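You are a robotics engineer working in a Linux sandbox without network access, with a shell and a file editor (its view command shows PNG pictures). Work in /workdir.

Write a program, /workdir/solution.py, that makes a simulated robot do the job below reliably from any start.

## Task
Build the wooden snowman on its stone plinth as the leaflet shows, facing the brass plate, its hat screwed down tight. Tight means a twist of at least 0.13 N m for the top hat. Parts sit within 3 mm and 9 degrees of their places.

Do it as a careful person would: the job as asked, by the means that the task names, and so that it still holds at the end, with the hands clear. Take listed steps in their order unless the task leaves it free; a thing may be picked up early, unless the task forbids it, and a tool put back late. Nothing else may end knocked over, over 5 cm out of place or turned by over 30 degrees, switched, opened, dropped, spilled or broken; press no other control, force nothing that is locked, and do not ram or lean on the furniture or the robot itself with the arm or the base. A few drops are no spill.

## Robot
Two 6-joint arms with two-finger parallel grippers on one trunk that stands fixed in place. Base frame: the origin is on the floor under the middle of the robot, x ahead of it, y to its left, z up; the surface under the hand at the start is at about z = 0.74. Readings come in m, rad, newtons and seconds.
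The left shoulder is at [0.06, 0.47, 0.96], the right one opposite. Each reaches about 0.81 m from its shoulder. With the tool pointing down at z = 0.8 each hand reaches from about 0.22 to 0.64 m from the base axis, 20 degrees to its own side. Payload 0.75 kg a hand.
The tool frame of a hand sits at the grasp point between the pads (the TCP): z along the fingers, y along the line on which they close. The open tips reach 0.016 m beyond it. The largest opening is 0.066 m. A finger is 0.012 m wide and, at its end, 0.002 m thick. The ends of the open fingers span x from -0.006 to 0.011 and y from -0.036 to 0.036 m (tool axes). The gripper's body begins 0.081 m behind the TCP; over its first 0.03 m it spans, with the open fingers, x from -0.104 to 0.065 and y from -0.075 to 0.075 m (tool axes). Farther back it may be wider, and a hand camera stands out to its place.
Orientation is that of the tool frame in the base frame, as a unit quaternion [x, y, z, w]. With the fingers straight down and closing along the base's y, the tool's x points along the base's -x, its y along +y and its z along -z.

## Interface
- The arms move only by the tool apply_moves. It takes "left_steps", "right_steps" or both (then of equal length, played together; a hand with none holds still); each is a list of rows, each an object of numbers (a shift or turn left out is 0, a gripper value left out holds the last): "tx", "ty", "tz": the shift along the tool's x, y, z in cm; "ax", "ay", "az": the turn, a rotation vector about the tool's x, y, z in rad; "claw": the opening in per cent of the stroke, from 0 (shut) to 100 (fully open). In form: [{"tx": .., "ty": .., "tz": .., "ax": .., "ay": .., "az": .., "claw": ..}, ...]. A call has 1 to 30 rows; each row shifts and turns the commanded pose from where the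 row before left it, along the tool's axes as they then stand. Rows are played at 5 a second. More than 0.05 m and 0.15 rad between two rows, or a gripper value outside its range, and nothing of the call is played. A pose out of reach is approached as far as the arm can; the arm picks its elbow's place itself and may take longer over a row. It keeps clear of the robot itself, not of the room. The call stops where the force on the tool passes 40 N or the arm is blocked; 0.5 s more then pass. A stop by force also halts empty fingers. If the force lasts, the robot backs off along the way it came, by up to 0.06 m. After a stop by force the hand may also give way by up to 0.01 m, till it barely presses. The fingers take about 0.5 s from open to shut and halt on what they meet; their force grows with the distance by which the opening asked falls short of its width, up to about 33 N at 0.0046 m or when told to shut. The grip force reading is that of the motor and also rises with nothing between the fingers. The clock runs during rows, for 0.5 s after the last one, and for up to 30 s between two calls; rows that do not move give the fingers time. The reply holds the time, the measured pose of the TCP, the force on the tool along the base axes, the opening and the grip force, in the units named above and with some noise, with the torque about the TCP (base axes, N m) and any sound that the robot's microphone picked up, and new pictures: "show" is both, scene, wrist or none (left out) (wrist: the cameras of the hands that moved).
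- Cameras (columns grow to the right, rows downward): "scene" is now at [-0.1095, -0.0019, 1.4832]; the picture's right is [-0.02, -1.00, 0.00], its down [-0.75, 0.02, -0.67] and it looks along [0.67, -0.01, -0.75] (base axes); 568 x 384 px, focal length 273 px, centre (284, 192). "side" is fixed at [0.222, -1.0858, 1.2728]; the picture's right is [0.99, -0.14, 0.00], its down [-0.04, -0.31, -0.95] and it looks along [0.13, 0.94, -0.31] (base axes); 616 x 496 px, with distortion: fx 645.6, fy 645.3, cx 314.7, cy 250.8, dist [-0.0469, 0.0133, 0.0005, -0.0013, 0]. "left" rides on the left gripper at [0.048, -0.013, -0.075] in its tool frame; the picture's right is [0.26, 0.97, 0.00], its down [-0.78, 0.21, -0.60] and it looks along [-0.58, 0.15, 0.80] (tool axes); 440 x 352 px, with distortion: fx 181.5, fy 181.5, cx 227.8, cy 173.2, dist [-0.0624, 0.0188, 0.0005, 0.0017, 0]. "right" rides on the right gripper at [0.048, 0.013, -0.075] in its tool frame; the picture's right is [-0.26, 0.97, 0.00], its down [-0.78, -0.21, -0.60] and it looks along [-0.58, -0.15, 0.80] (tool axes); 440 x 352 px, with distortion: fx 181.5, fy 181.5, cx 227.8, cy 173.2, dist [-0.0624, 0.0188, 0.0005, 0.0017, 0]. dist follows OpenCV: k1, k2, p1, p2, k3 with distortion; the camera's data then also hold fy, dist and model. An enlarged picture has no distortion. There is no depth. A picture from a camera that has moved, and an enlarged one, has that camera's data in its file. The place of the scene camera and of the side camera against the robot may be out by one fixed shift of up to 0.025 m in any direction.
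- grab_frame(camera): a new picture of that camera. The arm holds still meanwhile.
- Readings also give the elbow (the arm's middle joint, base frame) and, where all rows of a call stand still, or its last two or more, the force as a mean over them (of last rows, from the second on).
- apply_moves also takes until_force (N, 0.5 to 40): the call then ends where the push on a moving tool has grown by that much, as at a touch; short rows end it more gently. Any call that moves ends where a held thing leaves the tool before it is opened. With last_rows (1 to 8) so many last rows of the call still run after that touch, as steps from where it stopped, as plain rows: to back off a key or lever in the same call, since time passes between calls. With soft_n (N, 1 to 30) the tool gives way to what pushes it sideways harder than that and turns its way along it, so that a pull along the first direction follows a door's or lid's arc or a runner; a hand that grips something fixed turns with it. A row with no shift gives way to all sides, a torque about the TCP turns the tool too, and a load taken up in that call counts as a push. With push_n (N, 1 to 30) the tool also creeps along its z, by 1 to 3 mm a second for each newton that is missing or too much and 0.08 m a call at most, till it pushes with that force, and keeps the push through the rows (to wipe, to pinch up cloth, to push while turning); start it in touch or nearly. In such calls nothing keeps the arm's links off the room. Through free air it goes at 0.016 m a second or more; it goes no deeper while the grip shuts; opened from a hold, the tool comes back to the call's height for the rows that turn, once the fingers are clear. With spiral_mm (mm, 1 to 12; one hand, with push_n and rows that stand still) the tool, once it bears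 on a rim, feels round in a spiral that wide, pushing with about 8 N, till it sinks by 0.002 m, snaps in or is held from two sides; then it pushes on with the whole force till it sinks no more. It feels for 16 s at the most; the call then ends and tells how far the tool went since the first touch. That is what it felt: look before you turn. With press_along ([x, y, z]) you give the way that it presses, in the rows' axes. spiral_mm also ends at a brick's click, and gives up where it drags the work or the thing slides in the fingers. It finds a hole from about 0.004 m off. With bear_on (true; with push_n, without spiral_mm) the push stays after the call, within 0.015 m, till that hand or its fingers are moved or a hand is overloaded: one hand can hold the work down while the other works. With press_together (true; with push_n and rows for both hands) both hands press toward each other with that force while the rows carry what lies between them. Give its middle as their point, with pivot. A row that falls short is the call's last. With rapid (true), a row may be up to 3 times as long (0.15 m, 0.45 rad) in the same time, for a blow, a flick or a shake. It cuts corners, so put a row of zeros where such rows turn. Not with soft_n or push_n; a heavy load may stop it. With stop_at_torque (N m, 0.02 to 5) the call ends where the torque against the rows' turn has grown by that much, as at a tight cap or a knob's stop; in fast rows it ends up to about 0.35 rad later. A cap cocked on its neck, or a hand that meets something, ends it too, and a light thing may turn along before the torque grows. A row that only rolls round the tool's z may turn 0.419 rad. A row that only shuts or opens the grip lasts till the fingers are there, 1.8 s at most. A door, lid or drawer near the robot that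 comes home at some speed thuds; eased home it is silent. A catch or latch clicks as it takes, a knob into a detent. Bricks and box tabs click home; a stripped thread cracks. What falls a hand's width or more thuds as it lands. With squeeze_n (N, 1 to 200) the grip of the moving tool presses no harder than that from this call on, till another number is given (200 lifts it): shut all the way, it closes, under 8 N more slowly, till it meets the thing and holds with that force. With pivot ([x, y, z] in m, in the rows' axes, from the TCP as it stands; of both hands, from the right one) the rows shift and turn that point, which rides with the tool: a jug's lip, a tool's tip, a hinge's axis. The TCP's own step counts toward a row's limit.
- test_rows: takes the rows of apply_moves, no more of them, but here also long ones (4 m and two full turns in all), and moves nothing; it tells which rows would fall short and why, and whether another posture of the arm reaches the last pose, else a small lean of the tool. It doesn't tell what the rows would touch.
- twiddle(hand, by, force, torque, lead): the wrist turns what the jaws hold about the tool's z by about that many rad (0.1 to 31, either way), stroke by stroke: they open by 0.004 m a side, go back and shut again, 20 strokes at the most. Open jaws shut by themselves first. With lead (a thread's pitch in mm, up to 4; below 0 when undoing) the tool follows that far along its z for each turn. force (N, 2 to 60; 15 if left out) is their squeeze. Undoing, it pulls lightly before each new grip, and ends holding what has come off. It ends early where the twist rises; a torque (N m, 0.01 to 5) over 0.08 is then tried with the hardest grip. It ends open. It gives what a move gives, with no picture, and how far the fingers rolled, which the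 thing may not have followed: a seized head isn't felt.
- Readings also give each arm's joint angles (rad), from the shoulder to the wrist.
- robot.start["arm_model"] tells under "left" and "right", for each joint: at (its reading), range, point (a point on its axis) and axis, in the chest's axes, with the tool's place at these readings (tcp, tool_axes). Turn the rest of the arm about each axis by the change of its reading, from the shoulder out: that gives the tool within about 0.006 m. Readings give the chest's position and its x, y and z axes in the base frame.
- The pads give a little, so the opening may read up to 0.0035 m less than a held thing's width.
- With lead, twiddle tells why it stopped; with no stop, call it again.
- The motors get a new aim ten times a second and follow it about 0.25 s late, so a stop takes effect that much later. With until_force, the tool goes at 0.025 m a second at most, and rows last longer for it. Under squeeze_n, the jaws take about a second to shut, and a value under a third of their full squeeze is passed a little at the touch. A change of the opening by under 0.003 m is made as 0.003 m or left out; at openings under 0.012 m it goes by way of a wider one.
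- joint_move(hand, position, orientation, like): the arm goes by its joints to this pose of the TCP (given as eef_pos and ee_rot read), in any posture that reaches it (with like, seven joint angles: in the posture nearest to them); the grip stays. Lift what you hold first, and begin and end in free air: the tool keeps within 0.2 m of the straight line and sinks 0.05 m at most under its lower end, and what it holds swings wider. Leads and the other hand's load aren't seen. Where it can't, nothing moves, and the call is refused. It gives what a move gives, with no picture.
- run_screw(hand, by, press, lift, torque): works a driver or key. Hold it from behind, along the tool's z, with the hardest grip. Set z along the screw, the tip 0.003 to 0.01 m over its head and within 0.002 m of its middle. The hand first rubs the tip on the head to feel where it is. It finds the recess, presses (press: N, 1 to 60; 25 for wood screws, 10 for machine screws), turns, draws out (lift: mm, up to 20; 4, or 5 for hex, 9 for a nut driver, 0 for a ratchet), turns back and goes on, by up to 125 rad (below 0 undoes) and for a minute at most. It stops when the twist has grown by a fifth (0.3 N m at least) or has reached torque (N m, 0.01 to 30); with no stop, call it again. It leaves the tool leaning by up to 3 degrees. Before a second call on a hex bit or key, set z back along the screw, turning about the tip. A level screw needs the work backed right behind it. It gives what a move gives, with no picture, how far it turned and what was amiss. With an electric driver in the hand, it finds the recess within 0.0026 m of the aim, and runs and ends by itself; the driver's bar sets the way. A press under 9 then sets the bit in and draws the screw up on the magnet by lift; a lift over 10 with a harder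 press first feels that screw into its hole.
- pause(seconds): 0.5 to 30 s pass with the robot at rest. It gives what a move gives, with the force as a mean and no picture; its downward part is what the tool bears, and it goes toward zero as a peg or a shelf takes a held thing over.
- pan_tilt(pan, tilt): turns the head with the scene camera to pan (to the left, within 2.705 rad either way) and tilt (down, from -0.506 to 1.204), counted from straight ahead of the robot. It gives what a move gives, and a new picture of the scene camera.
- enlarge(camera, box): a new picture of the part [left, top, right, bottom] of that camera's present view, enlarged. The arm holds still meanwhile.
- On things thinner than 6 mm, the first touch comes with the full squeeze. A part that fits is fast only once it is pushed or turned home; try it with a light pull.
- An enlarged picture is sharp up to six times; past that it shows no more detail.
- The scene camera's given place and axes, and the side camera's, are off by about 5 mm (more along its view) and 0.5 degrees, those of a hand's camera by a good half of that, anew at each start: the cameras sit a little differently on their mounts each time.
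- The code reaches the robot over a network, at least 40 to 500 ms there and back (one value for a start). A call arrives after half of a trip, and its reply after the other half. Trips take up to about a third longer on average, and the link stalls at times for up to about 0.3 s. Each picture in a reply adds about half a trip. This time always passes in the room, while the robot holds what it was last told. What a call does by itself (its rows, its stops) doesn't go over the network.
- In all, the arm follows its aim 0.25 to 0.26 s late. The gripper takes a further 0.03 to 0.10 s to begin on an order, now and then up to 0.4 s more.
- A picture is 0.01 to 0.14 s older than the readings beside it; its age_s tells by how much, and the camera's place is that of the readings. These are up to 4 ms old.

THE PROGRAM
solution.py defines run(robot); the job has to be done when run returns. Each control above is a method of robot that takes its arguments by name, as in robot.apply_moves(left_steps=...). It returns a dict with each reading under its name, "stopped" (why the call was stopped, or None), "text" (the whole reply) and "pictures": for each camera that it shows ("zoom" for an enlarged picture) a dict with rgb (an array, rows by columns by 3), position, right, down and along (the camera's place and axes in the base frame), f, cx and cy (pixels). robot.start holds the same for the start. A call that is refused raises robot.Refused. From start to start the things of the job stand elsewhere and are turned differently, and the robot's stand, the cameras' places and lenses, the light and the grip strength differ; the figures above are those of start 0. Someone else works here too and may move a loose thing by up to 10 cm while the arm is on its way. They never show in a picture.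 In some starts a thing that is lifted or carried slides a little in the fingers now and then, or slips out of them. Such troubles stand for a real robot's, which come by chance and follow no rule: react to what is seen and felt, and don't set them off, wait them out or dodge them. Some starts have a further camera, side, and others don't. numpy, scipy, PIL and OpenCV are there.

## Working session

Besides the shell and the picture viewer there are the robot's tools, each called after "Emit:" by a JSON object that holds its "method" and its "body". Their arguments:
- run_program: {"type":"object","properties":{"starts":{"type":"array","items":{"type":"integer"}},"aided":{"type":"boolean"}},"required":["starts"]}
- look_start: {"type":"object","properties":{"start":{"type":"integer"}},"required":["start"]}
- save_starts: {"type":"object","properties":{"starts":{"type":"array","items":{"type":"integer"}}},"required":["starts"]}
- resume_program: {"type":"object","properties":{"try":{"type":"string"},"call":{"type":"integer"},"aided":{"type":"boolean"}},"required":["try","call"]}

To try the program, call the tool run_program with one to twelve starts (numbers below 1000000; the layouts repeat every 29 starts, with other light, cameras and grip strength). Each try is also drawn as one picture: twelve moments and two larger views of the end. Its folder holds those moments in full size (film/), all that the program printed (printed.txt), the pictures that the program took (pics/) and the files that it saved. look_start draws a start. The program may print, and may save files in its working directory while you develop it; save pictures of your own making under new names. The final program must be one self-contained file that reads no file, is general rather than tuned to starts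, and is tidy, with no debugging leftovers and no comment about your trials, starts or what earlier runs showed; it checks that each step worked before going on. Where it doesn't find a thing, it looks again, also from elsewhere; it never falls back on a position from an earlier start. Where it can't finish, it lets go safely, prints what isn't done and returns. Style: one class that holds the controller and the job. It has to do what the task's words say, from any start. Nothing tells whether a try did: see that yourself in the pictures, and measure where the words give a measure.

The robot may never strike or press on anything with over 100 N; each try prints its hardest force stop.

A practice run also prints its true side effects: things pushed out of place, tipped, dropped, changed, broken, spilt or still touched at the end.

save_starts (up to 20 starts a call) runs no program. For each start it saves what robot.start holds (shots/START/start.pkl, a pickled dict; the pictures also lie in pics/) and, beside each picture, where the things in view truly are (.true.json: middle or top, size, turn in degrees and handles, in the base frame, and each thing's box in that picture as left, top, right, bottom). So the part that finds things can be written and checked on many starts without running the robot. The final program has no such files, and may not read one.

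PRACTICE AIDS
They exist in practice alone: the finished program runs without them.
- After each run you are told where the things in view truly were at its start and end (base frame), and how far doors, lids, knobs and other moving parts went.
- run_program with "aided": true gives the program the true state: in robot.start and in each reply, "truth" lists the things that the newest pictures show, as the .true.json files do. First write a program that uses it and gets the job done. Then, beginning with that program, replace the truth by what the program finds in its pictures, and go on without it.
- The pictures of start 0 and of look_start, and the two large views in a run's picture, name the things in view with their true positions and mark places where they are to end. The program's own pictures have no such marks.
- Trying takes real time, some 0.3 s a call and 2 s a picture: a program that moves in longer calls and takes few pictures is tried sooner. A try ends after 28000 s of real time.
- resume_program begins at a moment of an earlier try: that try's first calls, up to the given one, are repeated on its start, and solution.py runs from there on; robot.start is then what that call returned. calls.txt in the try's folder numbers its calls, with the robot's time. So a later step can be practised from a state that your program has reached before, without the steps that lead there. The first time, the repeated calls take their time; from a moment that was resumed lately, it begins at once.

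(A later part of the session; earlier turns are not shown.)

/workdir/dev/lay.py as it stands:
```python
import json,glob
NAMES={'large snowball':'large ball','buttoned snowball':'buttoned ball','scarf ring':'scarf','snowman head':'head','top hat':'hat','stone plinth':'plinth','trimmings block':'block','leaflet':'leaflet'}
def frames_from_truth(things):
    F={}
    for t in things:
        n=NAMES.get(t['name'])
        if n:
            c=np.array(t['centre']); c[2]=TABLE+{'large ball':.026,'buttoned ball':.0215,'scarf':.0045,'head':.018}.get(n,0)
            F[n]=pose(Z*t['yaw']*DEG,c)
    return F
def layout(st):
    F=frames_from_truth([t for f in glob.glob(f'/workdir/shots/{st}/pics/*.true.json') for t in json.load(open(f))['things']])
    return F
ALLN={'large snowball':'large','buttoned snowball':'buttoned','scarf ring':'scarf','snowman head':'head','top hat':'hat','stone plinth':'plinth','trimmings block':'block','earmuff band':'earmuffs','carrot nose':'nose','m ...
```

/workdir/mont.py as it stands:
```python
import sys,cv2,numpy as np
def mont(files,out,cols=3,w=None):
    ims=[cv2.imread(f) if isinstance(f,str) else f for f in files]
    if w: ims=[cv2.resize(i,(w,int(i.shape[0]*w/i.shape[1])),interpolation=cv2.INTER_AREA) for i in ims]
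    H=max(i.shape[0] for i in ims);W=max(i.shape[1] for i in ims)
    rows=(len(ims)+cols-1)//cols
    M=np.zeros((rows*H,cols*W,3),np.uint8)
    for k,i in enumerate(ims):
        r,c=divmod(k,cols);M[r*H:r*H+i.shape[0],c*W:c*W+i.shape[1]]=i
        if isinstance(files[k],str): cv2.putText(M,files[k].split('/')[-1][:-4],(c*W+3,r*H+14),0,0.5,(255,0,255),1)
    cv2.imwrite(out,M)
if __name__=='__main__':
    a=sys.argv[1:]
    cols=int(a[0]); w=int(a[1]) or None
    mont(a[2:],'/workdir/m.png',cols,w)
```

```bash
cd /workdir; cat src/d_fit.py; cat dev/hooks.py dev/full.py; head -c 3500 runs/033*/log.txt
```

```text
# ---------------------------------------------------------------- laying shapes over pictures

def lens_picture(rgb, focal, centre, told):
    """An undistorted picture with its lens, and its tints' slopes for the edge search."""
    colours = cv2.GaussianBlur(np.asarray(rgb, np.float32), (0, 0), .8)
    layers = np.array([colours @ np.float32(tint) for tint in TINTS.values()])
    return Record(colours=colours, slopes=np.stack(np.gradient(layers, axis=(2, 1)), axis=-1),
                  size=np.array(colours.shape[1::-1]), focal=focal, centre=centre, told=told)


def picture(raw):
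    axes = Rotation.from_matrix(np.array([raw['right'], raw['down'], raw['along']]).T).as_matrix()
    return lens_picture(raw['rgb'], raw['f'], np.array([raw['cx'], raw['cy']]) - .5, pose(axes, raw['position']))


def shrunk(pic, factor):
    small = cv2.resize(pic.colours, None, fx=1 / factor, fy=1 / factor, interpolation=cv2.INTER_AREA)
    return lens_picture(small, pic.focal / factor, (pic.centre + .5) / factor - .5, pic.told)


def pixels(pic, points):
    """Where points given in the camera's axes lie in the picture."""
    return pic.centre + pic.focal * points[..., :2] / np.maximum(points[..., 2:], 1e-4)


def doubt(turn=0.0, slide=0.0):
    """The covariance of a pose from its deviations about and along its own axes, in degrees and mm."""
    return np.diag(np.r_[np.ones(3) * turn * DEG, np.ones(3) * slide * MM] ** 2)


def loosen(item, spread):
    """Lets the next fit move a body from where it is by about this spread."""
    sizes, axes = np.linalg.eigh(spread)
    keep = sizes > 1e-14
    item.spread, item.modes, item.amounts = spread, axes[:, keep] * np.sqrt(sizes[keep]), np.zeros(keep.sum())
    return item


def about(frame, spread):
    """A spread about a frame that is given in a body's axes, as a spread of the body's own pose."""
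    turn = frame[:3, :3]
    lever = np.block([[turn, 0 * turn], [np.cross(frame[:3, 3], turn.T).T, turn]])
    return lever @ spread @ lever.T


def body(frame, spread=doubt(), parent=None, margin=.4 * MM, **more):
    """A pose to be fitted; with a parent, it rides on that body. Edges within its margin don't count."""
    return loosen(Record(frame=frame.copy(), parent=parent, margin=margin, lost=False, **more), spread)


def world(item):
    return item.frame if item.parent is None else world(item.parent) @ item.frame


def lineage(item):
    return [] if item is None else [item] + lineage(item.parent)


def hidden(points, eye, solids, margin):
    """Which points have one of the solids, grown by the margin, between them and the eye."""
    result = np.zeros(len(points), bool)
    rays = unit(eye - points)
    for item in solids:
        near = np.flatnonzero(np.linalg.norm(np.cross(item.middle - points, rays), axis=1) < item.radius + margin)
        if len(near):
            height = points[near] @ item.planes[:, :3].T + item.planes[:, 3] - margin
            rate = rays[near] @ item.planes[:, :3].T
            reach = -height / np.where(np.abs(rate) < 1e-9, 1e-9, rate)
            enter = np.where(rate < 0, reach, 0).max(1)
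            leave = np.where(rate >= 0, reach, np.inf).min(1)
            result[near] |= (leave > np.maximum(enter, 2 * MM)) & (enter < np.linalg.norm(eye - points[near], axis=1))
    return result


def outline(sight, spacing=4):
    """The visible edge samples of a sighted shape: points, pixels, outward normals and tints."""
    camera, frame = world(sight.camera), world(sight.body)
    edges, eye = sight.body.shape.edges, carry(inverse(frame), camera[:3, 3])
    rays = unit(eye - edges[:, :3])
    first, second = (edges[:, 3:6] * rays).sum(1), (edges[:, 6:9] * rays).sum(1)
    keep = np.choose(edges[:, 9].astype(int), [first * second < 0, np.minimum(first, second) > .15, first > .25])
    edges, first, second = edges[keep], first[keep, None], second[keep, None]
    relative = inverse(camera) @ frame
    normals = ((edges[:, 6:9] * first - edges[:, 3:6] * second) * np.sign(first)) @ relative[:3, :3].T
    points = carry(relative, edges[:, :3])
    places = pixels(sight.pic, points)
    inside = np.flatnonzero((points[:, 2] > .01) & (places > 3).all(1) & (places < sight.pic.size - 4).all(1))
    cells = (places[inside] // spacing) @ (1, 1000) + edges[inside, 10] * 1e6
    keep = inside[np.unique(cells, return_index=True)[1]]
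    keep = keep[~hidden(edges[keep, :3], eye, sight.body.shape.solids, -.3 * MM)]
    for other in sight.screens:
        to_other = inverse(world(other)) @ frame
        keep = keep[~hidden(carry(to_other, edges[keep, :3]), carry(to_other, eye), other.shape.solids, other.margin)]
    return Record(points=edges[keep, :3], places=places[keep], normals=unit(normals[keep, :2]),
                  tints=edges[keep, 10].astype(int))


def contrast(pic, line, places):
    """The slope of each sample's tint across the outline, at pixel places (samples first)."""
    columns, rows = np.moveaxis(np.clip(np.rint(places), 0, pic.size - 1).astype(int), -1, 0)
    slope = -(pic.slopes[line.tints[:, None], rows, columns] * line.normals[:, None].astype(np.float32)).sum(-1)
    return np.where(line.tints[:, None] == 0, np.abs(slope), np.maximum(slope, 0))


def nearest_edges(pic, line, reach):
    """For each sample, the offset along its normal to the likeliest edge, and that edge's weight."""
    steps = np.arange(-reach - 2, reach + 3)
    along = line.normals[:, ::-1] * (1, -1)
    profile = 0
    for aside in (-1.3, 0, 1.3):
        places = np.float32((line.places + aside * along)[:, None] + steps[:, None] * line.normals[:, None])
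        profile = profile + cv2.remap(pic.colours, places, None, cv2.INTER_LINEAR, borderMode=cv2.BORDER_REPLICATE) / 3
    tints = np.array(list(TINTS.values()))[line.tints]
    slope = ((profile[:, :-2] - profile[:, 2:]) * tints[:, None]).sum(-1) / 2
    slope = np.where(line.tints[:, None] == 0, np.abs(slope), slope)
    before, here, after = slope[:, :-2], slope[:, 1:-1], slope[:, 2:]
    weight = np.where((here > before) & (here >= after) & (here > 1.5), here / (np.abs(here) + 5), 0)
    best = (weight * np.exp(-(steps[2:-2] / (reach + 1)) ** 2)).argmax(1)
    before, here, after, weight = (a[np.arange(len(best)), best] for a in (before, here, after, weight))
    return steps[2:-2][best] + .5 * (after - before) / np.maximum(2 * here - before - after, 1e-6), weight


def pixel_rates(sight, line, bodies):
    """How the samples move in the picture with each mode of the bodies: samples x 2 x modes."""
    camera = world(sight.camera)
    points = carry(world(sight.body), line.points)
    seen = carry(inverse(camera), points)
    lens = (camera[:3, :2].T - (seen[:, :2] / seen[:, 2:])[..., None] * camera[:3, 2]) * sight.pic.focal / seen[:, 2:, None]
    columns = []
    for item in bodies:
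        sign = sum(item is b for b in lineage(sight.body)) - sum(item is b for b in lineage(sight.camera))
        frame = world(item)
        turns, slides = (frame[:3, :3] @ item.modes[:3]).T, (frame[:3, :3] @ item.modes[3:]).T
        columns.append(sign * (np.cross(turns, (points - frame[:3, 3])[:, None]) + slides))
    return lens @ np.concatenate(columns, axis=1).transpose(0, 2, 1)


def nudge(bodies, amounts):
    for item in bodies:
        own, amounts = np.split(amounts, [len(item.amounts)])
        item.amounts = item.amounts + own
        item.frame = moved(item.frame, item.modes @ own)


def search(sights, bodies, trials=6000):
    """Tries a grid of the deviations that move the outlines in one picture most, and takes the best match."""
    lines = [outline(sight) for sight in sights]
    count = sum(len(line.points) for line in lines)
    if count < 12:
        return
    every = 1 + count // 260
    rates = np.vstack([pixel_rates(sight, line, bodies) for sight, line in zip(sights, lines)])[::every]
    line = Record(**{name: np.concatenate([getattr(one, name) for one in lines])[::every] for name in vars(lines[0])})
    _, sizes, modes = np.linalg.svd(rates.reshape(-1, rates.shape[2]) / np.sqrt(len(rates)), full_matrices=False)
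    sizes, modes, pitch = 2.7 * sizes[:3], modes[:3], 1.5
    while np.prod(2 * (sizes // pitch) + 1) > trials:
        pitch *= 1.1
    axes = [np.arange(-(size // pitch), size // pitch + 1) * pitch * 2.7 / max(size, 1e-9) for size in sizes]
    grid = np.stack(np.meshgrid(*axes), -1).reshape(-1, len(axes)) @ modes
    pic = sights[0].pic
    if pitch > 2.2:
        soft = [cv2.GaussianBlur(layer, (0, 0), pitch / 2.5) * np.sqrt(pitch / 2) for layer in pic.slopes]
        pic = Record(slopes=np.array(soft), size=pic.size)
    slope = contrast(pic, line, line.places[:, None] + (rates @ grid.T).transpose(0, 2, 1))
    weights = np.where(line.tints == 0, .5, 1)
    score = weights @ (slope / (slope + 6)) / weights.sum() - .004 * (grid ** 2).sum(1)
    nudge(bodies, grid[score.argmax()])


def refine(sights, bodies, reaches=(6, 4, 2, 2)):
    """Fits the bodies to the edges of all sights; notes each sight's support and each body's spread.

    Each sight's outline may also be a little too wide or too narrow as a whole."""
    count = sum(len(item.amounts) for item in bodies)
    for reach in reaches:
        rates, offsets, weights = [np.zeros((0, count + len(sights)))], [[]], [[]]
        for sight, own in zip(sights, np.eye(len(sights))):
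            line = outline(sight)
            sight.count, sight.support = len(line.points), 0.0
            if sight.count:
                offset, weight = nearest_edges(sight.pic, line, reach)
                depth = carry(inverse(world(sight.camera)) @ world(sight.body), line.points)[:, 2]
                noise = np.hypot(1, sight.pic.focal * .15 * MM / depth)
                sight.support = np.mean((weight > .3) & (np.abs(offset) < 1.2 * noise))
                across = (line.normals[:, None] @ pixel_rates(sight, line, bodies))[:, 0] / noise[:, None]
                rates.append(np.hstack([across, np.tile(.25 * own, (sight.count, 1))]))
                offsets.append(offset / noise)
                weights.append(weight)
        rates, offsets, weights = np.vstack(rates), np.concatenate(offsets), np.concatenate(weights)
        amounts = np.concatenate([item.amounts for item in bodies] + [np.zeros(len(sights))])
        step = np.zeros(len(amounts))
        for scale in np.geomspace(reach, max(.5, reach / 5), 5):
            trust = weights / (1 + ((offsets - rates @ step) / scale) ** 2) ** 2
            information = rates.T @ (rates * trust[:, None]) + np.eye(len(amounts))
            step = np.linalg.solve(information, rates.T @ (trust * offsets) - amounts)
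        nudge(bodies, step)
    spread, start = np.linalg.inv(information), 0
    for item in bodies:
        end = start + len(item.amounts)
        item.spread, start = item.modes @ spread[start:end, start:end] @ item.modes.T, end


def merit(sight):
    """The samples of an outline that lie on an edge, less those that don't."""
    line = outline(sight, 2)
    slope = contrast(sight.pic, line, line.places[:, None])
    return (slope / (slope + 6) - .35).sum()


def turn_to_fit(sight, period):
    """Gives a body the best of its turns about its axis; those a period apart look alike."""
    frames, merits = [sight.body.frame @ pose(Z * turn) for turn in np.arange(-period / 2, period / 2, 5 * DEG)], []
    for sight.body.frame in frames:
        merits.append(merit(sight))
    sight.body.frame = frames[np.argmax(merits)]
    refine([sight], [loosen(sight.body, doubt(3 * Z, .3 * (X + Y)))], (3, 2))


def scan(pic, camera, item, rests, spots, count):
    """The likeliest poses of a body that rests in one of some ways at one of many spots."""
    to_camera, sight = inverse(world(camera)), Record(pic=pic, camera=camera, body=item, screens=[])
    scores, cells = np.zeros((len(rests), len(spots))), (spots[:, :2] // .2) @ (1, 100)
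    for cell in np.unique(cells):
        inside = np.flatnonzero(cells == cell)
        middle = spots[inside].mean(0)
        offsets = np.float32((spots[inside] - middle) @ to_camera[:3, :3].T)
        for row, rest in enumerate(rests):
            item.frame = shift(middle) @ rest
            line = outline(sight, 2)
            if len(line.points) > 8:
                line = Record(**{name: values[::1 + len(values) // 70] for name, values in vars(line).items()})
                points = np.float32(carry(to_camera @ item.frame, line.points))
                slope = contrast(pic, line, pixels(pic, points[:, None] + offsets))
                weights = np.where(line.tints == 0, .5, 1)
                scores[row, inside] = weights @ (slope / (slope + 6)) / weights.sum()
    frames = []
    while len(frames) < count and scores.max() > 0:
        row, spot = np.unravel_index(scores.argmax(), scores.shape)
        frames.append(shift(spots[spot]) @ rests[row])
        alike = np.linalg.norm(rests[:, :3, :3] - rests[row, :3, :3], axis=(1, 2)) < .8
        scores[np.ix_(alike, np.linalg.norm(spots - spots[spot], axis=1) < 15 * MM)] = 0
    return frames
import glob, pickle, time, sys, traceback, os
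np.set_printoptions(precision=2, suppress=True, linewidth=200)
exec(open('/workdir/dev/lay.py').read())
def overlay(sights, scale=2):
    pic=sights[0].pic
    im=cv2.resize(np.clip(pic.colours[...,::-1],0,255).astype(np.uint8),None,fx=scale,fy=scale,interpolation=cv2.INTER_CUBIC)
    for s in sights:
        l=outline(s)
        if not len(l.points): continue
        off,w=nearest_edges(s.pic,l,3)
        for p,o,ww in zip(l.places,off,w):
            col=(0,255,0) if (ww>.3 and abs(o)<.6) else (0,255,255) if (ww>.3 and abs(o)<1.2) else (255,0,255)
            cv2.circle(im,tuple(int(x) for x in np.rint(((p+.5)*scale-.5)*16)),14,col,-1,cv2.LINE_AA,4)
    return im
LOG=open('log.txt','w')
import faulthandler; faulthandler.dump_traceback_later(LIMIT if 'LIMIT' in globals() else 2400,exit=True,file=LOG)
def print(*a,**k):
    import builtins; builtins.print(*a,file=LOG,flush=True)
class Counter:
    def __init__(s,robot): s.r=robot; s.n=0; s.start=robot.start; s.Refused=robot.Refused; s.last=robot.start
    def __getattr__(s,k):
        f=getattr(s.r,k)
        def g(**kw):
            r=f(**kw); s.n+=1; s.last=r
            if r.get('stopped') or 'sound' in r['text']: print('  REPLY',s.n,k,r['text'][:400].replace('\n',' | '))
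            return r
        return g
class Dev(Builder):
    shown=0
    def show(s,sights):
        if not sights: return
        if s.keep is not None: s.keep.append(dict(n=s.shown+1,col=sights[0].pic.colours.astype(np.float16),f=sights[0].pic.focal,c=sights[0].pic.centre,cam=world(sights[0].camera),things={getattr(x,'name','fingers'):(world(x),x.shape if not hasattr(x,'name') else x.kind,x.margin) for x in sights[0].screens+[sights[0].body]}))
        s.shown+=1; os.makedirs('ov',exist_ok=True)
        cv2.imwrite(f'ov/{s.shown:03d}.jpg',overlay(sights),[cv2.IMWRITE_JPEG_QUALITY,85])
        print(f'  [{s.shown} c{s.robot.n}]',' '.join(f"{getattr(x.body,'name','fing').replace(' ','')[:6]}:{x.count}/{x.support:.2f}" for x in sights if getattr(x,'count',0)>8), getattr(s,'innovation',np.zeros(6))/np.repeat([DEG,MM],3))
    def follow(s,arm,path):
        Builder.follow(s,arm,path); print('   joints off',np.rint((arm.joints-path[-1])*1e3).astype(int),'rows',len(path),'lags',np.rint(arm.lags[1:]*1e3).astype(int).tolist())
    watch=None; keep=None
    def look(s,arm,*needed,focus=None):
        if s.keep is not None and focus is None and needed: focus=carry(world(needed[0]),(0,0,.05 if needed[0].kind=='arm' else -.01))
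        r=Builder.look(s,arm,*needed,focus=focus)
        T=s.robot.last.get('truth')
        if T and s.watch: print('      true',[(x['name'][:6],x['yaw']) for x in T if x['name'] in s.watch])
        return r
    def side(s,point,zoom=6):
        if 'side' not in s.robot.start['pictures'] and not os.environ.get('SIDE'): pass
        try: p=s.snap('side')
        except Exception as e: return
        os.makedirs('ov',exist_ok=True); s.shown+=1; q=s.snap('side',pixels(p,carry(inverse(p.told),point)),zoom); cv2.imwrite(f'ov/{s.shown:03d}.jpg',np.uint8(q.colours[...,::-1])); print('side',s.shown)
    def prepare(s):
        Builder.prepare(s); s.dump('prep')
    def mount(s,name):
        print('=====',name,'c',s.robot.n,'t',round(s.robot.last['time']) if 'time' in s.robot.last else ''); Builder.mount(s,name)
    def recover(s):
        s.dump('trouble'); Builder.recover(s)
    def dump(s,tag):
        for a in s.arms: a.view=None
        pickle.dump({k:v for k,v in vars(s).items() if k not in('robot','keep')},open(f'state_{tag.replace(" ","_")}_c{s.robot.n}.pkl','wb'))

def revive(robot,path):
    b=Dev.__new__(Dev); b.robot=Counter(robot); vars(b).update(pickle.load(open(path,'rb'))); b.robot.n=int(path.split('_c')[-1][:-4])
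    b.sizes=dict(left=np.array([440,352]),right=np.array([440,352]),scene=np.array([568,384]),side=np.array([616,496]))
    for n,t in b.things.items():
        t.kind=PARTS[n].kind if n in PARTS else n; t.shape=SHAPES[t.kind]
    for a in b.arms:
        a.fingers.margin=1.5*MM
        if not hasattr(a,'lags'): a.lags=np.zeros((3,6))
    b.note(robot.start) if 'left_joint angles' in robot.start else None
    return b
def run(robot):
    b=Dev(Counter(robot)); t0=time.time()
    try: b.build()
    except Exception: print(traceback.format_exc())
    print('END',time.time()-t0,[n for n in PARTS if not b.seated(b.things[n])],b.tight)
   joints off [-18 -12  -3  20  -2 -12] rows 17 lags [[0, 0, 1, 0, 0, 0], [3, 3, 0, 0, 1, 3]]
   joints off [-20 -13  -3  16   2 -10] rows 16 lags [[0, 0, 1, 0, 0, 0], [3, 3, 0, -3, 0, 3]]
seek plinth [0.9]
seek block [0.82, 0.82, 0.43, 0.48, 0.32, 0.25, 0.37, 0.23, 0.83, 0.47, 0.23, 0.19]
seek leaflet [0.74, 0.89, 1.0]
seek large ball [1.0]
seek buttoned ball [0.51, 0.97]
seek scarf [0.9]
seek head [0.63, 0.95]
seek hat [0.73, 0.74, 0.32, 0.0, 0.38, 0.0, 0.32, 0.29, 0.36, 0.41, 0.36, 0.33]
  [1 c12] fing:113/1.00 [0. 0. 0. 0. 0. 0.]
camera True
  [2 c13] fing:94/0.99 [0. 0. 0. 0. 0. 0.]
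camera True
   joints off [ 1  1  2 -2 -4  0] rows 19 lags [[0, 0, -1, 1, 0, 0], [0, 0, 0, 0, 1, 0]]
  [3 c16] plinth:175/0.07 block:108/0.92 scarf:17/0.94 head:27/0.67 nose:16/0.88 leftar:16/1.00 righta:11/1.00 earmuf:11/0.82 hat:55/0.73 [0. 0. 0. 0. 0. 0.]
  [4 c16] plinth:175/0.11 block:95/0.88 scarf:17/0.94 head:28/0.68 nose:16/0.81 leftar:16/1.00 righta:11/1.00 earmuf:11/0.82 hat:55/0.71 [0. 0. 0. 0. 0. 0.]
  [5 c16] block:108/0.93 scarf:17/0.94 head:27/0.74 nose:18/0.89 leftar:15/1.00 righta:12/1.00 earmuf:11/0.82 hat:55/0.71 [0. 0. 0. 0. 0. 0.]
   joints off [ 2  2 -1 -3 -2 -1] rows 12 lags [[0, -1, -1, 2, 1, 0], [-1, 0, 0, 0, 1, 0]]
  [6 c19] plinth:174/0.10 largeb:33/0.88 button:46/0.87 scarf:26/1.00 head:32/0.94 nose:9/0.78 righta:21/0.95 earmuf:26/0.92 [-3.01  0.54  4.28  4.49  0.74  2.45]
  [7 c19] plinth:181/0.17 largeb:34/0.88 button:47/0.87 scarf:26/1.00 head:31/0.94 righta:21/0.95 earmuf:25/0.88 [-3.01  0.54  4.28  4.49  0.74  2.45]
  [8 c19] largeb:33/0.88 button:46/0.87 scarf:26/1.00 head:31/0.94 nose:9/0.78 righta:21/0.90 earmuf:26/0.85 [-3.01  0.54  4.28  4.49  0.74  2.45]
   joints off [-3 -7  4  3 -4 -3] rows 18 lags [[0, -1, -2, 2, 2, 0], [0, 2, 0, -1, 1, 1]]
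   joints off [ 1  4 -2  1 -1 -3] rows 16 lags [[0, -1, 1, 0, 0, 1], [0, 0, 0, 0, 0, 0]]
  [9 c24] plinth:197/0.15 block:108/0.97 nose:19/0.95 leftar:9/0.78 righta:10/0.90 earmuf:32/0.69 tree:29/0.72 broom:29/0.90 [-0.37 -0.72 -0.25 -2.25  1.81  2.62]
  [10 c24] plinth:191/0.17 block:110/0.96 nose:19/0.95 leftar:9/0.78 righta:10/0.90 earmuf:32/0.72 tree:29/0.72 broom:29/0.90 [-0.37 -0.72 -0.25 -2.25  1.81  2.62]
  [11 c24] block:106/0.96 nose:18/0.89 leftar:9/0.78 righta:11/0.91 earmuf:32/0.72 tree:30/0.73 broom:29/0.90 [-0.37 -0.72 -0.25 -2.25  1.81  2.62]
   joints off [ 0 -4  5 -1 -3 -1] rows 10 lags [[0, 0, 1, 0, 1, 1], [0, 0, -1, 0, 0, 0]]
  [12 c27] block:151/0.96 leftar:12/1.00 righta:16/0.94 earmuf:42/0.71 tree:34/0.59 [ 2.87 -0.58  0.96  6.59 -8.26  0.65]
offset [-0.01 -0.    0.  ] [array([ 0.02,  0.01, -0.  , -0.05,  0.03, -0.04, -0.  , -0.  ,  0.  ]), array([ 0.  ,  0.  ,  0.  , -0.06,  0.01,  0.05, -0.01,  0.  ,  0.  ])]
===== large ball c 27 t 
PLAN large ball 2.582510856408963 left 50.00000000000001 0.058
   joints off [ 0 -4  3  2  1  2] rows 14 lags [[0, 0, 1, 0, 0, 1], [0, 1, -2, -1, 0, 0]]
   joints off [0 0 1 0 3 5] rows 29 lags [[0, 0, 0, 0, 0, 0], [0, 0, 0, 0, -1, -2]]
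  [13 c33] plinth:69/0.25 largeb:74/0.77 button:73/0.85 hat:19/0.84 [ 0.52 -0.46  0.24  0.13 -0.3   2.54]
  [14 c33] plinth:72/0.31 largeb:74/0.76 button:72/0.86 hat:18/0.89 [ 0.52 -0.46  0.24  0.13 -0.3   2.54]
  [15 c33] largeb:73/0.81 button:74/0.82 hat:20/0.90 [ 0.52 -0.46  0.24  0.13 -0.3   2.54]
  [16 c33] largeb:142/0.79 hat:27/0.96 [ 0.52 -0.46  0.24  0.13 -0.3   2.54]
approach [34.82  0.36 29.13 -6.57 28.79  7.97]
Trouble with the large ball: the large ball is turned another way
  
```

```bash
cd /workdir; cat src/a_geom.py src/e_arm.py src/f_plan.py; ls runs/033*; cat runs/033*/calls.txt | head -40
```

```text
"""Builds the wooden snowman on its stone plinth, as the leaflet shows.

The joints' readings are degrees off, so every grip and every fit is steered by sight: the
outlines of measured shapes are laid over the pictures of the hand cameras and the head camera.
"""
import itertools
from types import SimpleNamespace as Record

import cv2
import numpy as np
from scipy.spatial import ConvexHull
from scipy.spatial.transform import Rotation

MM = 1e-3
DEG = np.pi / 180
X, Y, Z = np.eye(3)


# ---------------------------------------------------------------- poses

def rot(vector):
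    return cv2.Rodrigues(np.asarray(vector, float))[0]


def rotvec(matrix):
    return Rotation.from_matrix(matrix[:3, :3]).as_rotvec()


def pose(turn=np.eye(3), place=(0, 0, 0)):
    """A 4 x 4 pose from a rotation (matrix or vector) and a place."""
    result = np.eye(4)
    result[:3, :3] = turn if np.ndim(turn) == 2 else rot(turn)
    result[:3, 3] = place
    return result


def shift(vector):
    return pose(place=vector)


def inverse(frame):
    return pose(frame[:3, :3].T, -frame[:3, :3].T @ frame[:3, 3])


def carry(frame, points):
    return np.asarray(points, float) @ frame[:3, :3].T + frame[:3, 3]


def unit(vectors):
    vectors = np.asarray(vectors, float)
    return vectors / np.maximum(np.linalg.norm(vectors, axis=-1, keepdims=True), 1e-12)


def twist(start, end):
    """Turn and shift from one pose to another, in the axes of the first."""
    step = inverse(start) @ end
    return np.r_[rotvec(step), step[:3, 3]]


def moved(frame, step):
    return frame @ pose(step[:3], step[3:])


def swing(start, end):
    """The least rotation vector that turns one direction into another."""
    axis = np.cross(start, end)
    return unit(axis) * np.arctan2(np.linalg.norm(axis), np.dot(start, end))


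def heading(frame):
    return np.arctan2(frame[1, 0], frame[0, 0])


def wrap(angle, period=2 * np.pi):
    return (angle + period / 2) % period - period / 2



# ---------------------------------------------------------------- the arms

SIDES = {'left': 1, 'right': -1}
LIMITS = np.array([(-3.05, 3.05), (-1.81, 1.22), (.04, 3.1), (-3.05, 3.05), (.1, 2.19), (-3.05, 3.05)])
UPPER_ARM, FOREARM, HAND = np.array([.05955, 0, .3]), .3, .19974
TRUNK = [solid(cuboid((-300, 185), (-600, 600), (0, 850))), solid(cuboid((-300, 0), (-300, 300), (0, 1600))),
         solid(cuboid((-40, 150), (380, 560), (0, 1000))), solid(cuboid((-40, 150), (-560, -380), (0, 1000)))]


def shoulder(side):
    return np.array([.06, .47 * side, .96])


def chain(side, joints):
    """The frames after each joint, the last one at the tool, and the joints' axes."""
    axes = np.array([-side * Z, Y, Y, -side * X, Y, -side * X])
    links = [shoulder(side), 0 * X, UPPER_ARM, FOREARM * X, 0 * X, 0 * X]
    frames = [np.eye(4)]
    for link, axis, angle in zip(links, axes, joints - np.array([0, 0, np.pi / 2, 0, 0, 0])):
        frames.append(frames[-1] @ pose(axis * angle, link))
    frames = np.array(frames[1:] + [frames[-1] @ pose(Y * np.pi / 2, HAND * X)])
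    return frames, np.einsum('nij,nj->ni', frames[:6, :3, :3], axes)


def tool_at(side, joints):
    return chain(side, joints)[0][-1]


def joint_rates(side, joints, frame):
    """The twist of a frame that rides on the hand for each joint's turn: 6 x joints."""
    frames, axes = chain(side, joints)
    return np.hstack([axes @ frame[:3, :3], np.cross(axes, frame[:3, 3] - frames[:6, :3, 3]) @ frame[:3, :3]]).T


def joints_for(side, tools):
    """The joints for one or many tool poses, elbow up and wrist bent; nan where out of reach."""
    wrist = tools[..., :3, 3] - HAND * tools[..., :3, 2] - shoulder(side)
    out, up, upper = np.hypot(wrist[..., 0], wrist[..., 1]), wrist[..., 2], np.linalg.norm(UPPER_ARM)
    waist, span = np.arctan2(wrist[..., 1], wrist[..., 0]), np.hypot(out, up)
    with np.errstate(invalid='ignore'):
        rise = np.arctan2(up, out) + np.arccos((upper ** 2 + span ** 2 - FOREARM ** 2) / (2 * upper * span))
    lean = np.arctan2(UPPER_ARM[2], UPPER_ARM[0]) - rise
    dip = np.arctan2(upper * np.sin(rise) - up, out - upper * np.cos(rise))
    across = np.stack([-np.sin(waist), np.cos(waist), 0 * waist], -1)
    ahead = np.stack([np.cos(waist) * np.cos(dip), np.sin(waist) * np.cos(dip), -np.sin(dip)], -1)
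    seen = np.stack([ahead, across, np.cross(ahead, across)], -2) @ tools[..., :3, :3]
    return np.stack([-side * waist, lean, dip + np.pi / 2 - lean,
                     -side * np.arctan2(seen[..., 1, 2], -seen[..., 2, 2]),
                     np.arccos(np.clip(seen[..., 0, 2], -1, 1)),
                     -side * np.arctan2(seen[..., 0, 1], -seen[..., 0, 0])], -1)


def sticking(side, joints):
    """How far each joint's aim must lead it to bear the arm's weight, and by how much more to move it."""
    frames, axes = chain(side, joints)
    places = np.array([frames[2, :3, 3], frames[3, :3, 3], carry(frames[6], -22 * MM * X)])
    moments = np.cross(axes, places[:, None] - frames[:6, :3, 3])[..., 2] * (np.arange(6) <= [[1], [2], [5]])
    sag = (16.2, 31, 13.8) @ moments * (0, 1, .46, 2.5, 2.5, 2.5) * 1e-3
    return sag, np.array([2.8, 7.2, 4.9, 2.3, 4, 2.1]) * 1e-3 + (0, .5, .3, 0, 0, 0) * np.abs(sag)


def read_joints(reply, name):
    """An arm's joint angles from a reply, made finer by the reading of its tool's pose."""
    side, joints = SIDES[name], np.delete(reply[name + '_joint angles'], 2)
    tool, weights = tool_at(side, joints), np.repeat([.7, 4], 3)
    read = pose(Rotation.from_quat(reply[name + '_ee_rot']).as_matrix(), reply[name + '_eef_pos'])
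    rates = joint_rates(side, joints, tool) * weights[:, None]
    return joints + np.linalg.solve(rates.T @ rates + np.eye(6), rates.T @ (twist(tool, read) * weights))


# ---------------------------------------------------------------- choosing grips

HOVER, STANDOFF, WIDEST = 8 * MM, 45 * MM, .066


def strain(side, tools):
    """How awkward tool poses are for an arm; infinite where it can't take them."""
    joints = joints_for(side, tools)
    span = np.linalg.norm(tools[..., :3, 3] - HAND * tools[..., :3, 2] - shoulder(side), axis=-1)
    bend = joints[..., 4]
    cost = (np.maximum(span - .5, 0) / .07) ** 2 + (np.maximum(np.abs(bend - 1.25) - .45, 0) / .4) ** 2
    fine = ((joints > LIMITS[:, 0] + .15) & (joints < LIMITS[:, 1] - .15)).all(-1) & (span < .598)
    return np.where(fine, cost, np.inf)


def hand_gaps(tool, width, solids):
    """How near the fingers and the rest of a hand come to the solids, and to the table."""
    finger = FINGER_SKIN + Y * width / 2
    fingers, palm = carry(tool, np.vstack([finger, finger * (1, -1, 1)])), carry(tool, PALM_SKIN)
    return (min(gaps(fingers, solids, .02).min(), fingers[:, 2].min() - TABLE + 3 * MM),
            min(gaps(palm, solids, .03).min(), palm[:, 2].min() - TABLE - 8 * MM))


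def crowding(tools, width, solids):
    """The cost of a hand's nearness to other things in some poses; infinite where it would touch."""
    worst = 0.0
    for tool in tools:
        fingers, palm = hand_gaps(tool, width, solids)
        if fingers < 1 * MM or palm < 7 * MM:
            return np.inf
        worst = max(worst, (max(8 * MM - fingers, 0) / (5 * MM)) ** 2 + (max(22 * MM - palm, 0) / (10 * MM)) ** 2)
    return worst


def opening(width):
    return min(width + 14 * MM, WIDEST)


def grip_costs(side, holds, frame, run, solids, drops=(0,)):
    """For each grip and side of a part that lies at a frame and comes free by the shift `run`: the
    cost of taking or leaving it there, and from how high it would have to be let go."""
    costs, heights = np.full((len(holds), ROUND), np.inf), np.zeros((len(holds), ROUND))
    for row, hold in enumerate(holds):
        seated = frame @ hold.tools
        raised = shift(run) @ seated
        ways = np.array([seated, seated @ shift(-Z * STANDOFF), raised])
        rolls = np.ptp(joints_for(side, ways), axis=0).max(-1)
        reach = np.where(rolls < 1.2, strain(side, ways).max(0), np.inf)
        for spin in np.flatnonzero(np.isfinite(reach)):
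            for drop in drops:
                low = shift(unit(run) * drop) @ seated[spin]
                way = [low, low @ shift(-Z * STANDOFF / 2), low @ shift(-Z * STANDOFF), (low + raised[spin]) / 2]
                cost = reach[spin] + crowding(way, opening(hold.width), solids) + drop / (12 * MM)
                if cost < costs[row, spin]:
                    costs[row, spin], heights[row, spin] = cost, drop
                elif np.isfinite(cost):
                    break
    return costs, heights


def turnings(costs):
    """Grip costs for each turn of the part about its axis: turns x grips x sides."""
    return np.array([np.roll(costs, -turn, axis=1) for turn in range(ROUND)])


def cheapest(costs):
    return np.unravel_index(np.argmin(costs), np.shape(costs))
calls.txt
film
film.png
log.txt
ov
pics
printed.txt
solution.py
state_prep_c27.pkl
state_trouble_c102.pkl
state_trouble_c116.pkl
state_trouble_c130.pkl
state_trouble_c144.pkl
state_trouble_c158.pkl
state_trouble_c172.pkl
state_trouble_c186.pkl
state_trouble_c200.pkl
state_trouble_c214.pkl
state_trouble_c228.pkl
state_trouble_c33.pkl
state_trouble_c47.pkl
state_trouble_c61.pkl
state_trouble_c74.pkl
state_trouble_c88.pkl
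1 4.4 s apply_moves
2 5.3 s joint_move
3 9.3 s apply_moves
4 10.2 s joint_move
5 11.4 s pan_tilt
6 11.5 s enlarge
7 11.7 s enlarge
8 11.9 s enlarge
9 12.0 s enlarge
10 12.2 s enlarge
11 12.3 s enlarge
12 29.1 s enlarge
13 29.2 s enlarge
14 30.3 s apply_moves
15 35.0 s apply_moves
16 35.1 s enlarge
17 36.8 s apply_moves
18 40.0 s apply_moves
19 40.1 s enlarge
20 44.9 s apply_moves
21 45.8 s joint_move
22 46.8 s apply_moves
23 50.9 s apply_moves
24 51.0 s enlarge
25 52.6 s apply_moves
26 55.5 s apply_moves
27 55.6 s enlarge
28 63.4 s apply_moves
29 64.2 s joint_move
30 65.3 s apply_moves
31 72.0 s apply_moves
32 72.2 s enlarge
33 72.3 s enlarge
34 79.4 s apply_moves
35 80.2 s joint_move
36 81.3 s pan_tilt
37 81.5 s enlarge
38 81.6 s enlarge
39 81.8 s enlarge
40 82.0 s enlarge
```

```bash
cd /workdir; python3 mont.py 2 880 runs/033*/ov/013.jpg runs/033*/ov/016.jpg runs/033*/ov/003.jpg runs/033*/ov/019.jpg
```

```text
(no output)
```

View /workdir/m.png

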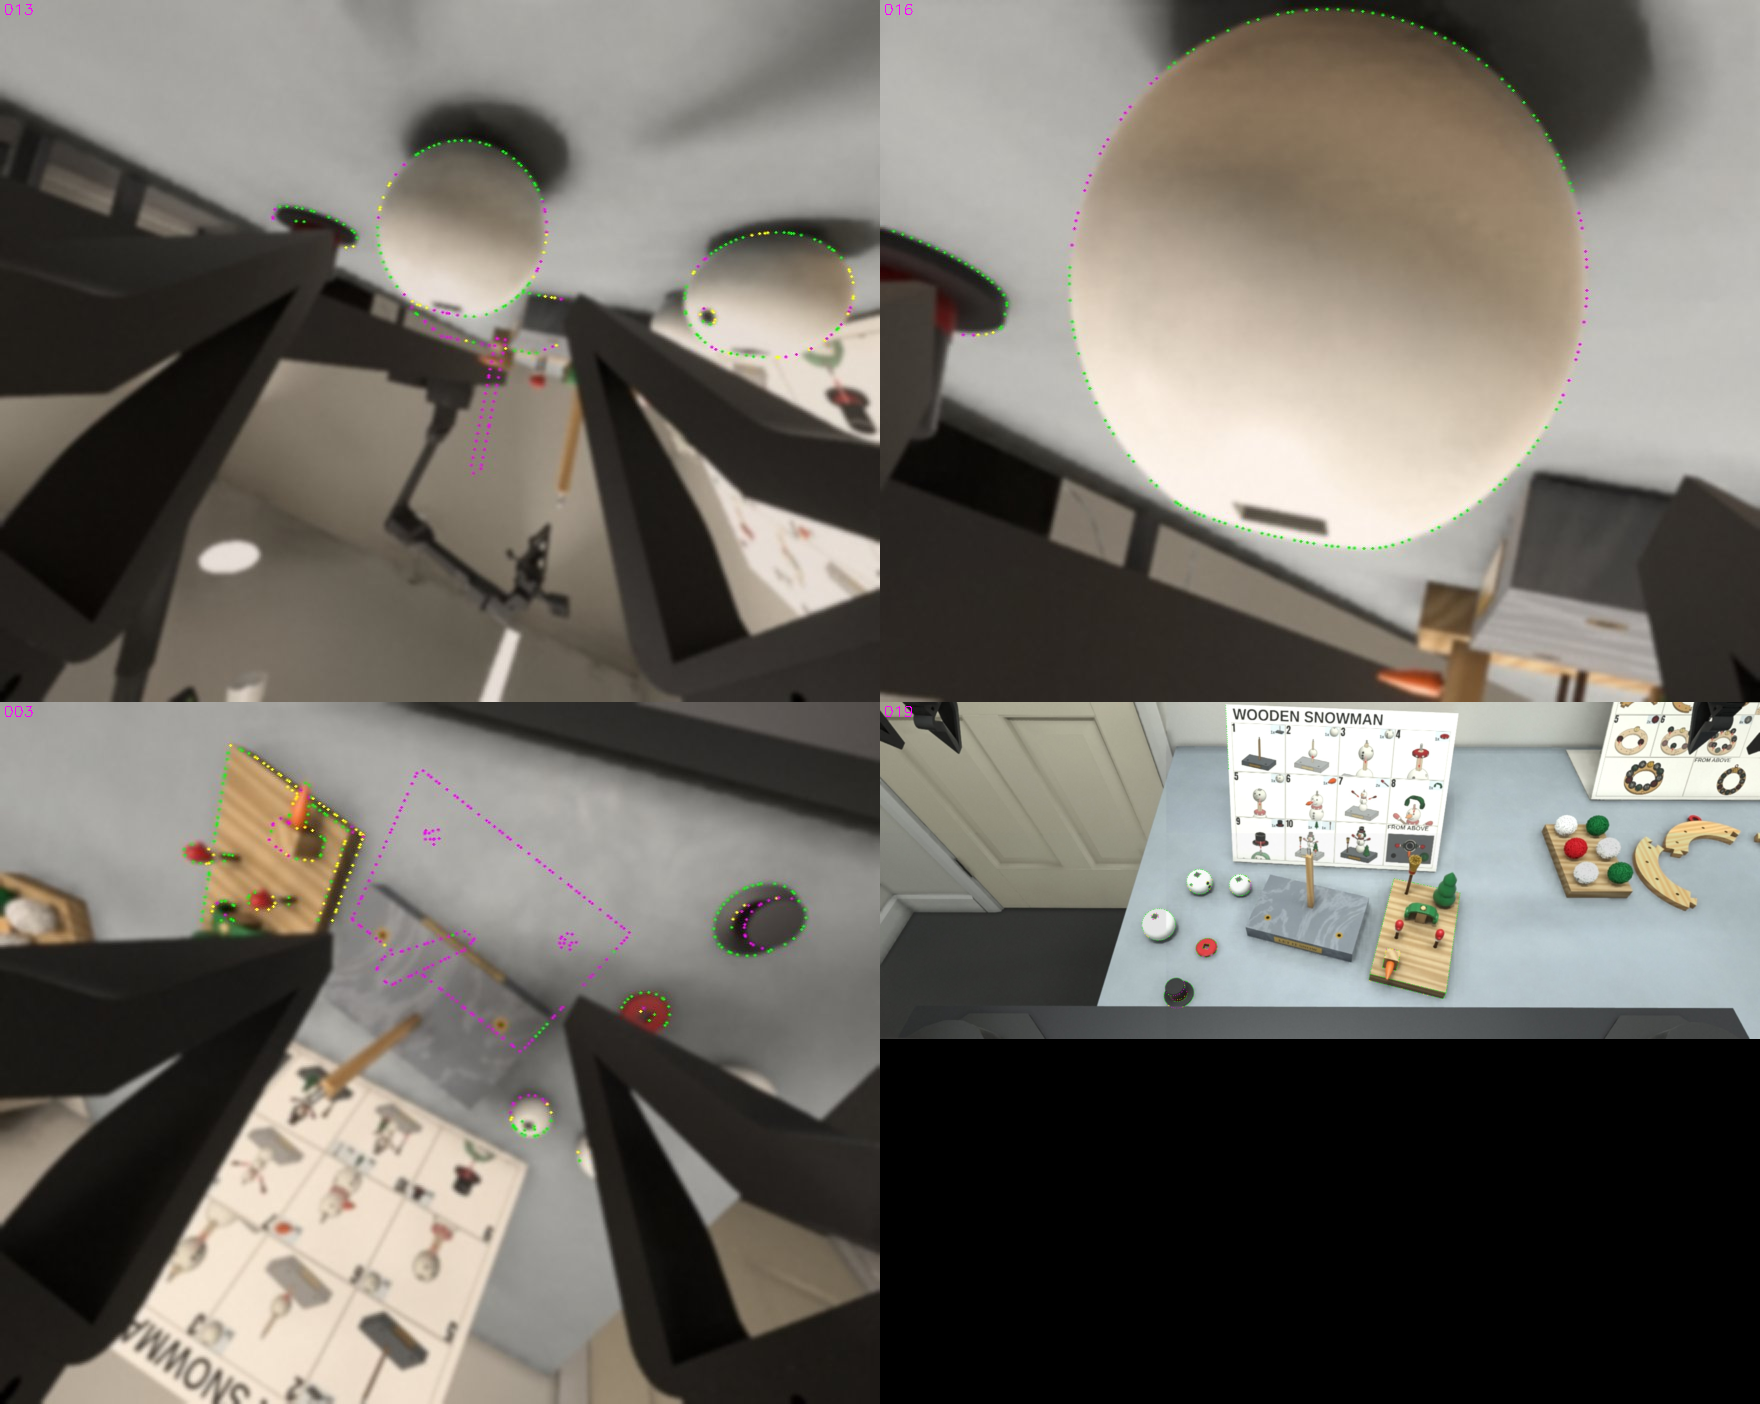

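```bash
cd /workdir; cat dev/ed.py; cat src/b_shapes.py
```

```text
def sub(f,a,b,n=1):
    f=f if '/' in f else __import__('glob').glob(f'/workdir/src/{f}*.py')[0]
    s=open(f).read(); assert s.count(a)>=1,(f,a); open(f,'w').write(s.replace(a,b) if n==0 else s.replace(a,b,n))
def cut(f,a,b,new):
    "replace from marker a up to (not including) marker b"
    f=f if '/' in f else __import__('glob').glob(f'/workdir/src/{f}*.py')[0]
    s=open(f).read(); i=s.index(a); j=len(s) if b is None else s.index(b,i+1); open(f,'w').write(s[:i]+new+s[j:])

# ---------------------------------------------------------------- shapes (given in mm)
# A shape is a list of pieces. A piece has edge samples (point, two normals, kind, tint), which
# give its outline from any eye, and convex solids (planes), which hide things and must be missed.

RIM, CREASE, MARK = range(3)
TINTS = {'any': (.33, .34, .33), 'dark': (-.33, -.34, -.33), 'pale': (.33, .34, .33),
         'wood': (.9, .1, -1), 'red': (.45, -1, -.1), 'green': (-1, .5, -.15)}
TINT_NAMES = list(TINTS)


def edge_samples(points, first, second, kind, tint):
    points, first, second = (a.reshape(-1, 3) for a in np.broadcast_arrays(points, first, second))
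    if tint is None:
        return np.zeros((0, 11))
    return np.c_[points * MM, first, second, np.tile([kind, TINT_NAMES.index(tint)], (len(points), 1))]


def solid(corners):
    corners = np.reshape(corners, (-1, 3)) * MM
    hull, middle = ConvexHull(corners), (corners.min(0) + corners.max(0)) / 2
    return Record(planes=np.unique(hull.equations.round(6), axis=0), facets=corners[hull.simplices],
                  middle=middle, radius=np.linalg.norm(corners - middle, axis=1).max())


def between(start, end, spacing):
    count = max(1, round(np.linalg.norm(np.subtract(end, start)) / spacing))
    return start + np.subtract(end, start) * ((np.arange(count) + .5) / count)[:, None]


def polyhedron(corners, tint=None, creases=None, spacing=1.0):
    corners = np.reshape(corners, (-1, 3)).astype(float)
    hull, rows = ConvexHull(corners), [np.zeros((0, 11))]
    for face, neighbours in enumerate(hull.neighbors):
        for other in neighbours[neighbours > face]:
            first, second = hull.equations[[face, other], :3]
            if first @ second < .999:
                points = between(*corners[np.intersect1d(*hull.simplices[[face, other]])], spacing)
                rows += [edge_samples(points, first, second, RIM, tint),
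                         edge_samples(points, first, second, CREASE, creases)]
    return Record(edges=np.vstack(rows), solids=[solid(corners)])


def arch(outer, inner, half, tint):
    """A strip so wide to either side of y = 0, between two lines of (x, z) corners that run toward +x."""
    corners = np.array([(x, 0, z) for x, z in [*outer, *inner[::-1]]], float)
    normals, rows = unit(np.cross(np.roll(corners, -1, axis=0) - corners, Y)), []
    for start, end, before, normal in zip(corners, np.roll(corners, -1, axis=0), np.roll(normals, 1, axis=0), normals):
        rows.append(edge_samples(between(start - half * Y, start + half * Y, 1), before, normal, RIM, tint))
        rows += [edge_samples(between(start, end, 1) + half * side, normal, side, RIM, tint) for side in (Y, -Y)]
    return Record(edges=np.vstack(rows), solids=[
        solid([(x, y, z) for x, z in [*outer[i:i + 2], *inner[i:i + 2]] for y in (-half, half)])
        for i in range(len(outer) - 1)])


def cuboid(xs, ys, zs):
    return [(x, y, z) for x in xs for y in ys for z in zs]


def spokes(count, phase=0.0):
    angles = (np.arange(count) + phase) * 2 * np.pi / count
    return np.c_[np.cos(angles), np.sin(angles), np.zeros(count)]


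def turned(profile, tint=None, spacing=1.0, sectors=96):
    """A convex body of revolution about z; its profile (radius, height) runs upward."""
    profile = np.array([(0, profile[0][1]), *profile, (0, profile[-1][1])], float)
    normals = unit(np.diff(profile, axis=0)[:, ::-1] * (1, -1))

    def spin(pairs, phase=0.0, count=sectors):
        pairs = np.reshape(pairs, (-1, 1, 2))
        return pairs[..., :1] * spokes(count, phase) + pairs[..., 1:] * Z

    rows = [edge_samples(spin(profile[1:-1]), spin(normals[:-1]), spin(normals[1:]), RIM, tint)]
    for low, high, normal in zip(profile[1:-2], profile[2:-1], normals[1:-1]):
        rows.append(edge_samples(spin(between(low, high, spacing)), spin(normal, -.5), spin(normal, .5), RIM, tint))
    coarse = profile[1:-1:1 + len(profile) // 12]
    return Record(edges=np.vstack(rows), solids=[solid(spin(np.vstack([coarse, profile[-2]]), count=16))])


def ball(radius, half_height):
    top = np.arcsin(half_height / radius)
    angles = np.linspace(-top, top, 37)
    return turned(np.c_[np.cos(angles), np.sin(angles)] * radius, 'any', spacing=5)


def oval(radius, half_length, tint):
    angles = np.linspace(-1.4, 1.4, 15)
    return turned(np.c_[radius * np.cos(angles), half_length * np.sin(angles)], tint, sectors=48)


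def spot(middle, normal, radius, tint):
    """A round mark or mouth on a surface."""
    outward = spokes(32) @ rot(swing(Z, unit(normal)) + 1e-9).T
    return Record(edges=edge_samples(middle + radius * outward, unit(normal), outward, MARK, tint), solids=[])


def ribbon(radius, low, high, tint):
    """A coloured band around an upright cylinder."""
    return Record(solids=[], edges=np.vstack([
        edge_samples(radius * spokes(96) + height * Z, spokes(96), outward, MARK, tint)
        for height, outward in ((low, -Z), (high, Z))]))


def bead(middle, radius, height):
    """A dark button that bulges from a ball."""
    angles = np.linspace(0, 1.4, 5)
    dome = turned(np.c_[radius * np.cos(angles), height * np.sin(angles)], 'dark', sectors=32)
    return Record(edges=placed(dome, pose(swing(Z, middle), middle * MM)).edges, solids=[])


def patch(corners, normal, tint, spacing=.7):
    """A mark or mouth with straight sides on a flat surface."""
    corners, rows = np.array(corners, float), []
    for start, end in zip(corners, np.roll(corners, 1, axis=0)):
        outward = unit(np.cross(end - start, normal))
        outward *= np.sign(outward @ (start - corners.mean(0)))
        rows.append(edge_samples(between(start, end, spacing), np.array(normal, float), outward, MARK, tint))
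    return Record(edges=np.vstack(rows), solids=[])


def bore(height, tint='dark', half=5.27):
    """The mouth of a square hole in a level face."""
    return patch([(half * x, half * y, height) for x, y in ((1, 1), (1, -1), (-1, -1), (-1, 1))],
                 Z * np.sign(height), tint)


def bearing(azimuth, elevation):
    """A direction from the snowman's front (-y) toward its +x side, and upward, in degrees."""
    return rot(Z * azimuth * DEG) @ rot(-X * elevation * DEG) @ -Y


def at(place, turn=(0, 0, 0)):
    """A pose from a place in mm and a rotation vector in degrees."""
    return pose(np.multiply(turn, DEG), np.multiply(place, MM))


def solids_at(piece, frame):
    back = inverse(frame)
    return [Record(planes=s.planes @ back, facets=carry(frame, s.facets), middle=carry(frame, s.middle),
                   radius=s.radius) for s in piece.solids]


def placed(piece, frame):
    edges = piece.edges.copy()
    edges[:, :9] = (edges[:, :9].reshape(-1, 3) @ frame[:3, :3].T).reshape(-1, 9)
    edges[:, :3] += frame[:3, 3]
    return Record(edges=edges, solids=solids_at(piece, frame))


def skin(piece, spacing):
    """Points all over the surface of a piece's solids, about so far apart."""
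    points = []
    for facet in np.vstack([s.facets for s in piece.solids]):
        count = 1 + int(np.ptp(facet, axis=0).max() * 1.5 / spacing)
        shares = np.array([(i, j, count - i - j) for i in range(count + 1) for j in range(count + 1 - i)])
        points.append(shares @ facet / count)
    points = np.vstack([s.facets.reshape(-1, 3) for s in piece.solids] + points)
    return points[np.unique(points // spacing, axis=0, return_index=True)[1]]


def gaps(points, solids, limit=.05):
    """How far each point lies from the nearest of the solids, at least; below zero inside one."""
    result = np.full(len(points), limit)
    low, high = points.min(0), points.max(0)
    for item in solids:
        if np.linalg.norm(item.middle - np.clip(item.middle, low, high)) < item.radius + limit:
            near = np.flatnonzero(((points - item.middle) ** 2).sum(1) < (item.radius + limit) ** 2)
            result[near] = np.minimum(result[near], (points[near] @ item.planes[:, :3].T + item.planes[:, 3]).max(1))
    return result


def shape(*pieces):
    edges = np.vstack([piece.edges for piece in pieces])
    return Record(edges=edges, solids=[s for piece in pieces for s in piece.solids])
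```

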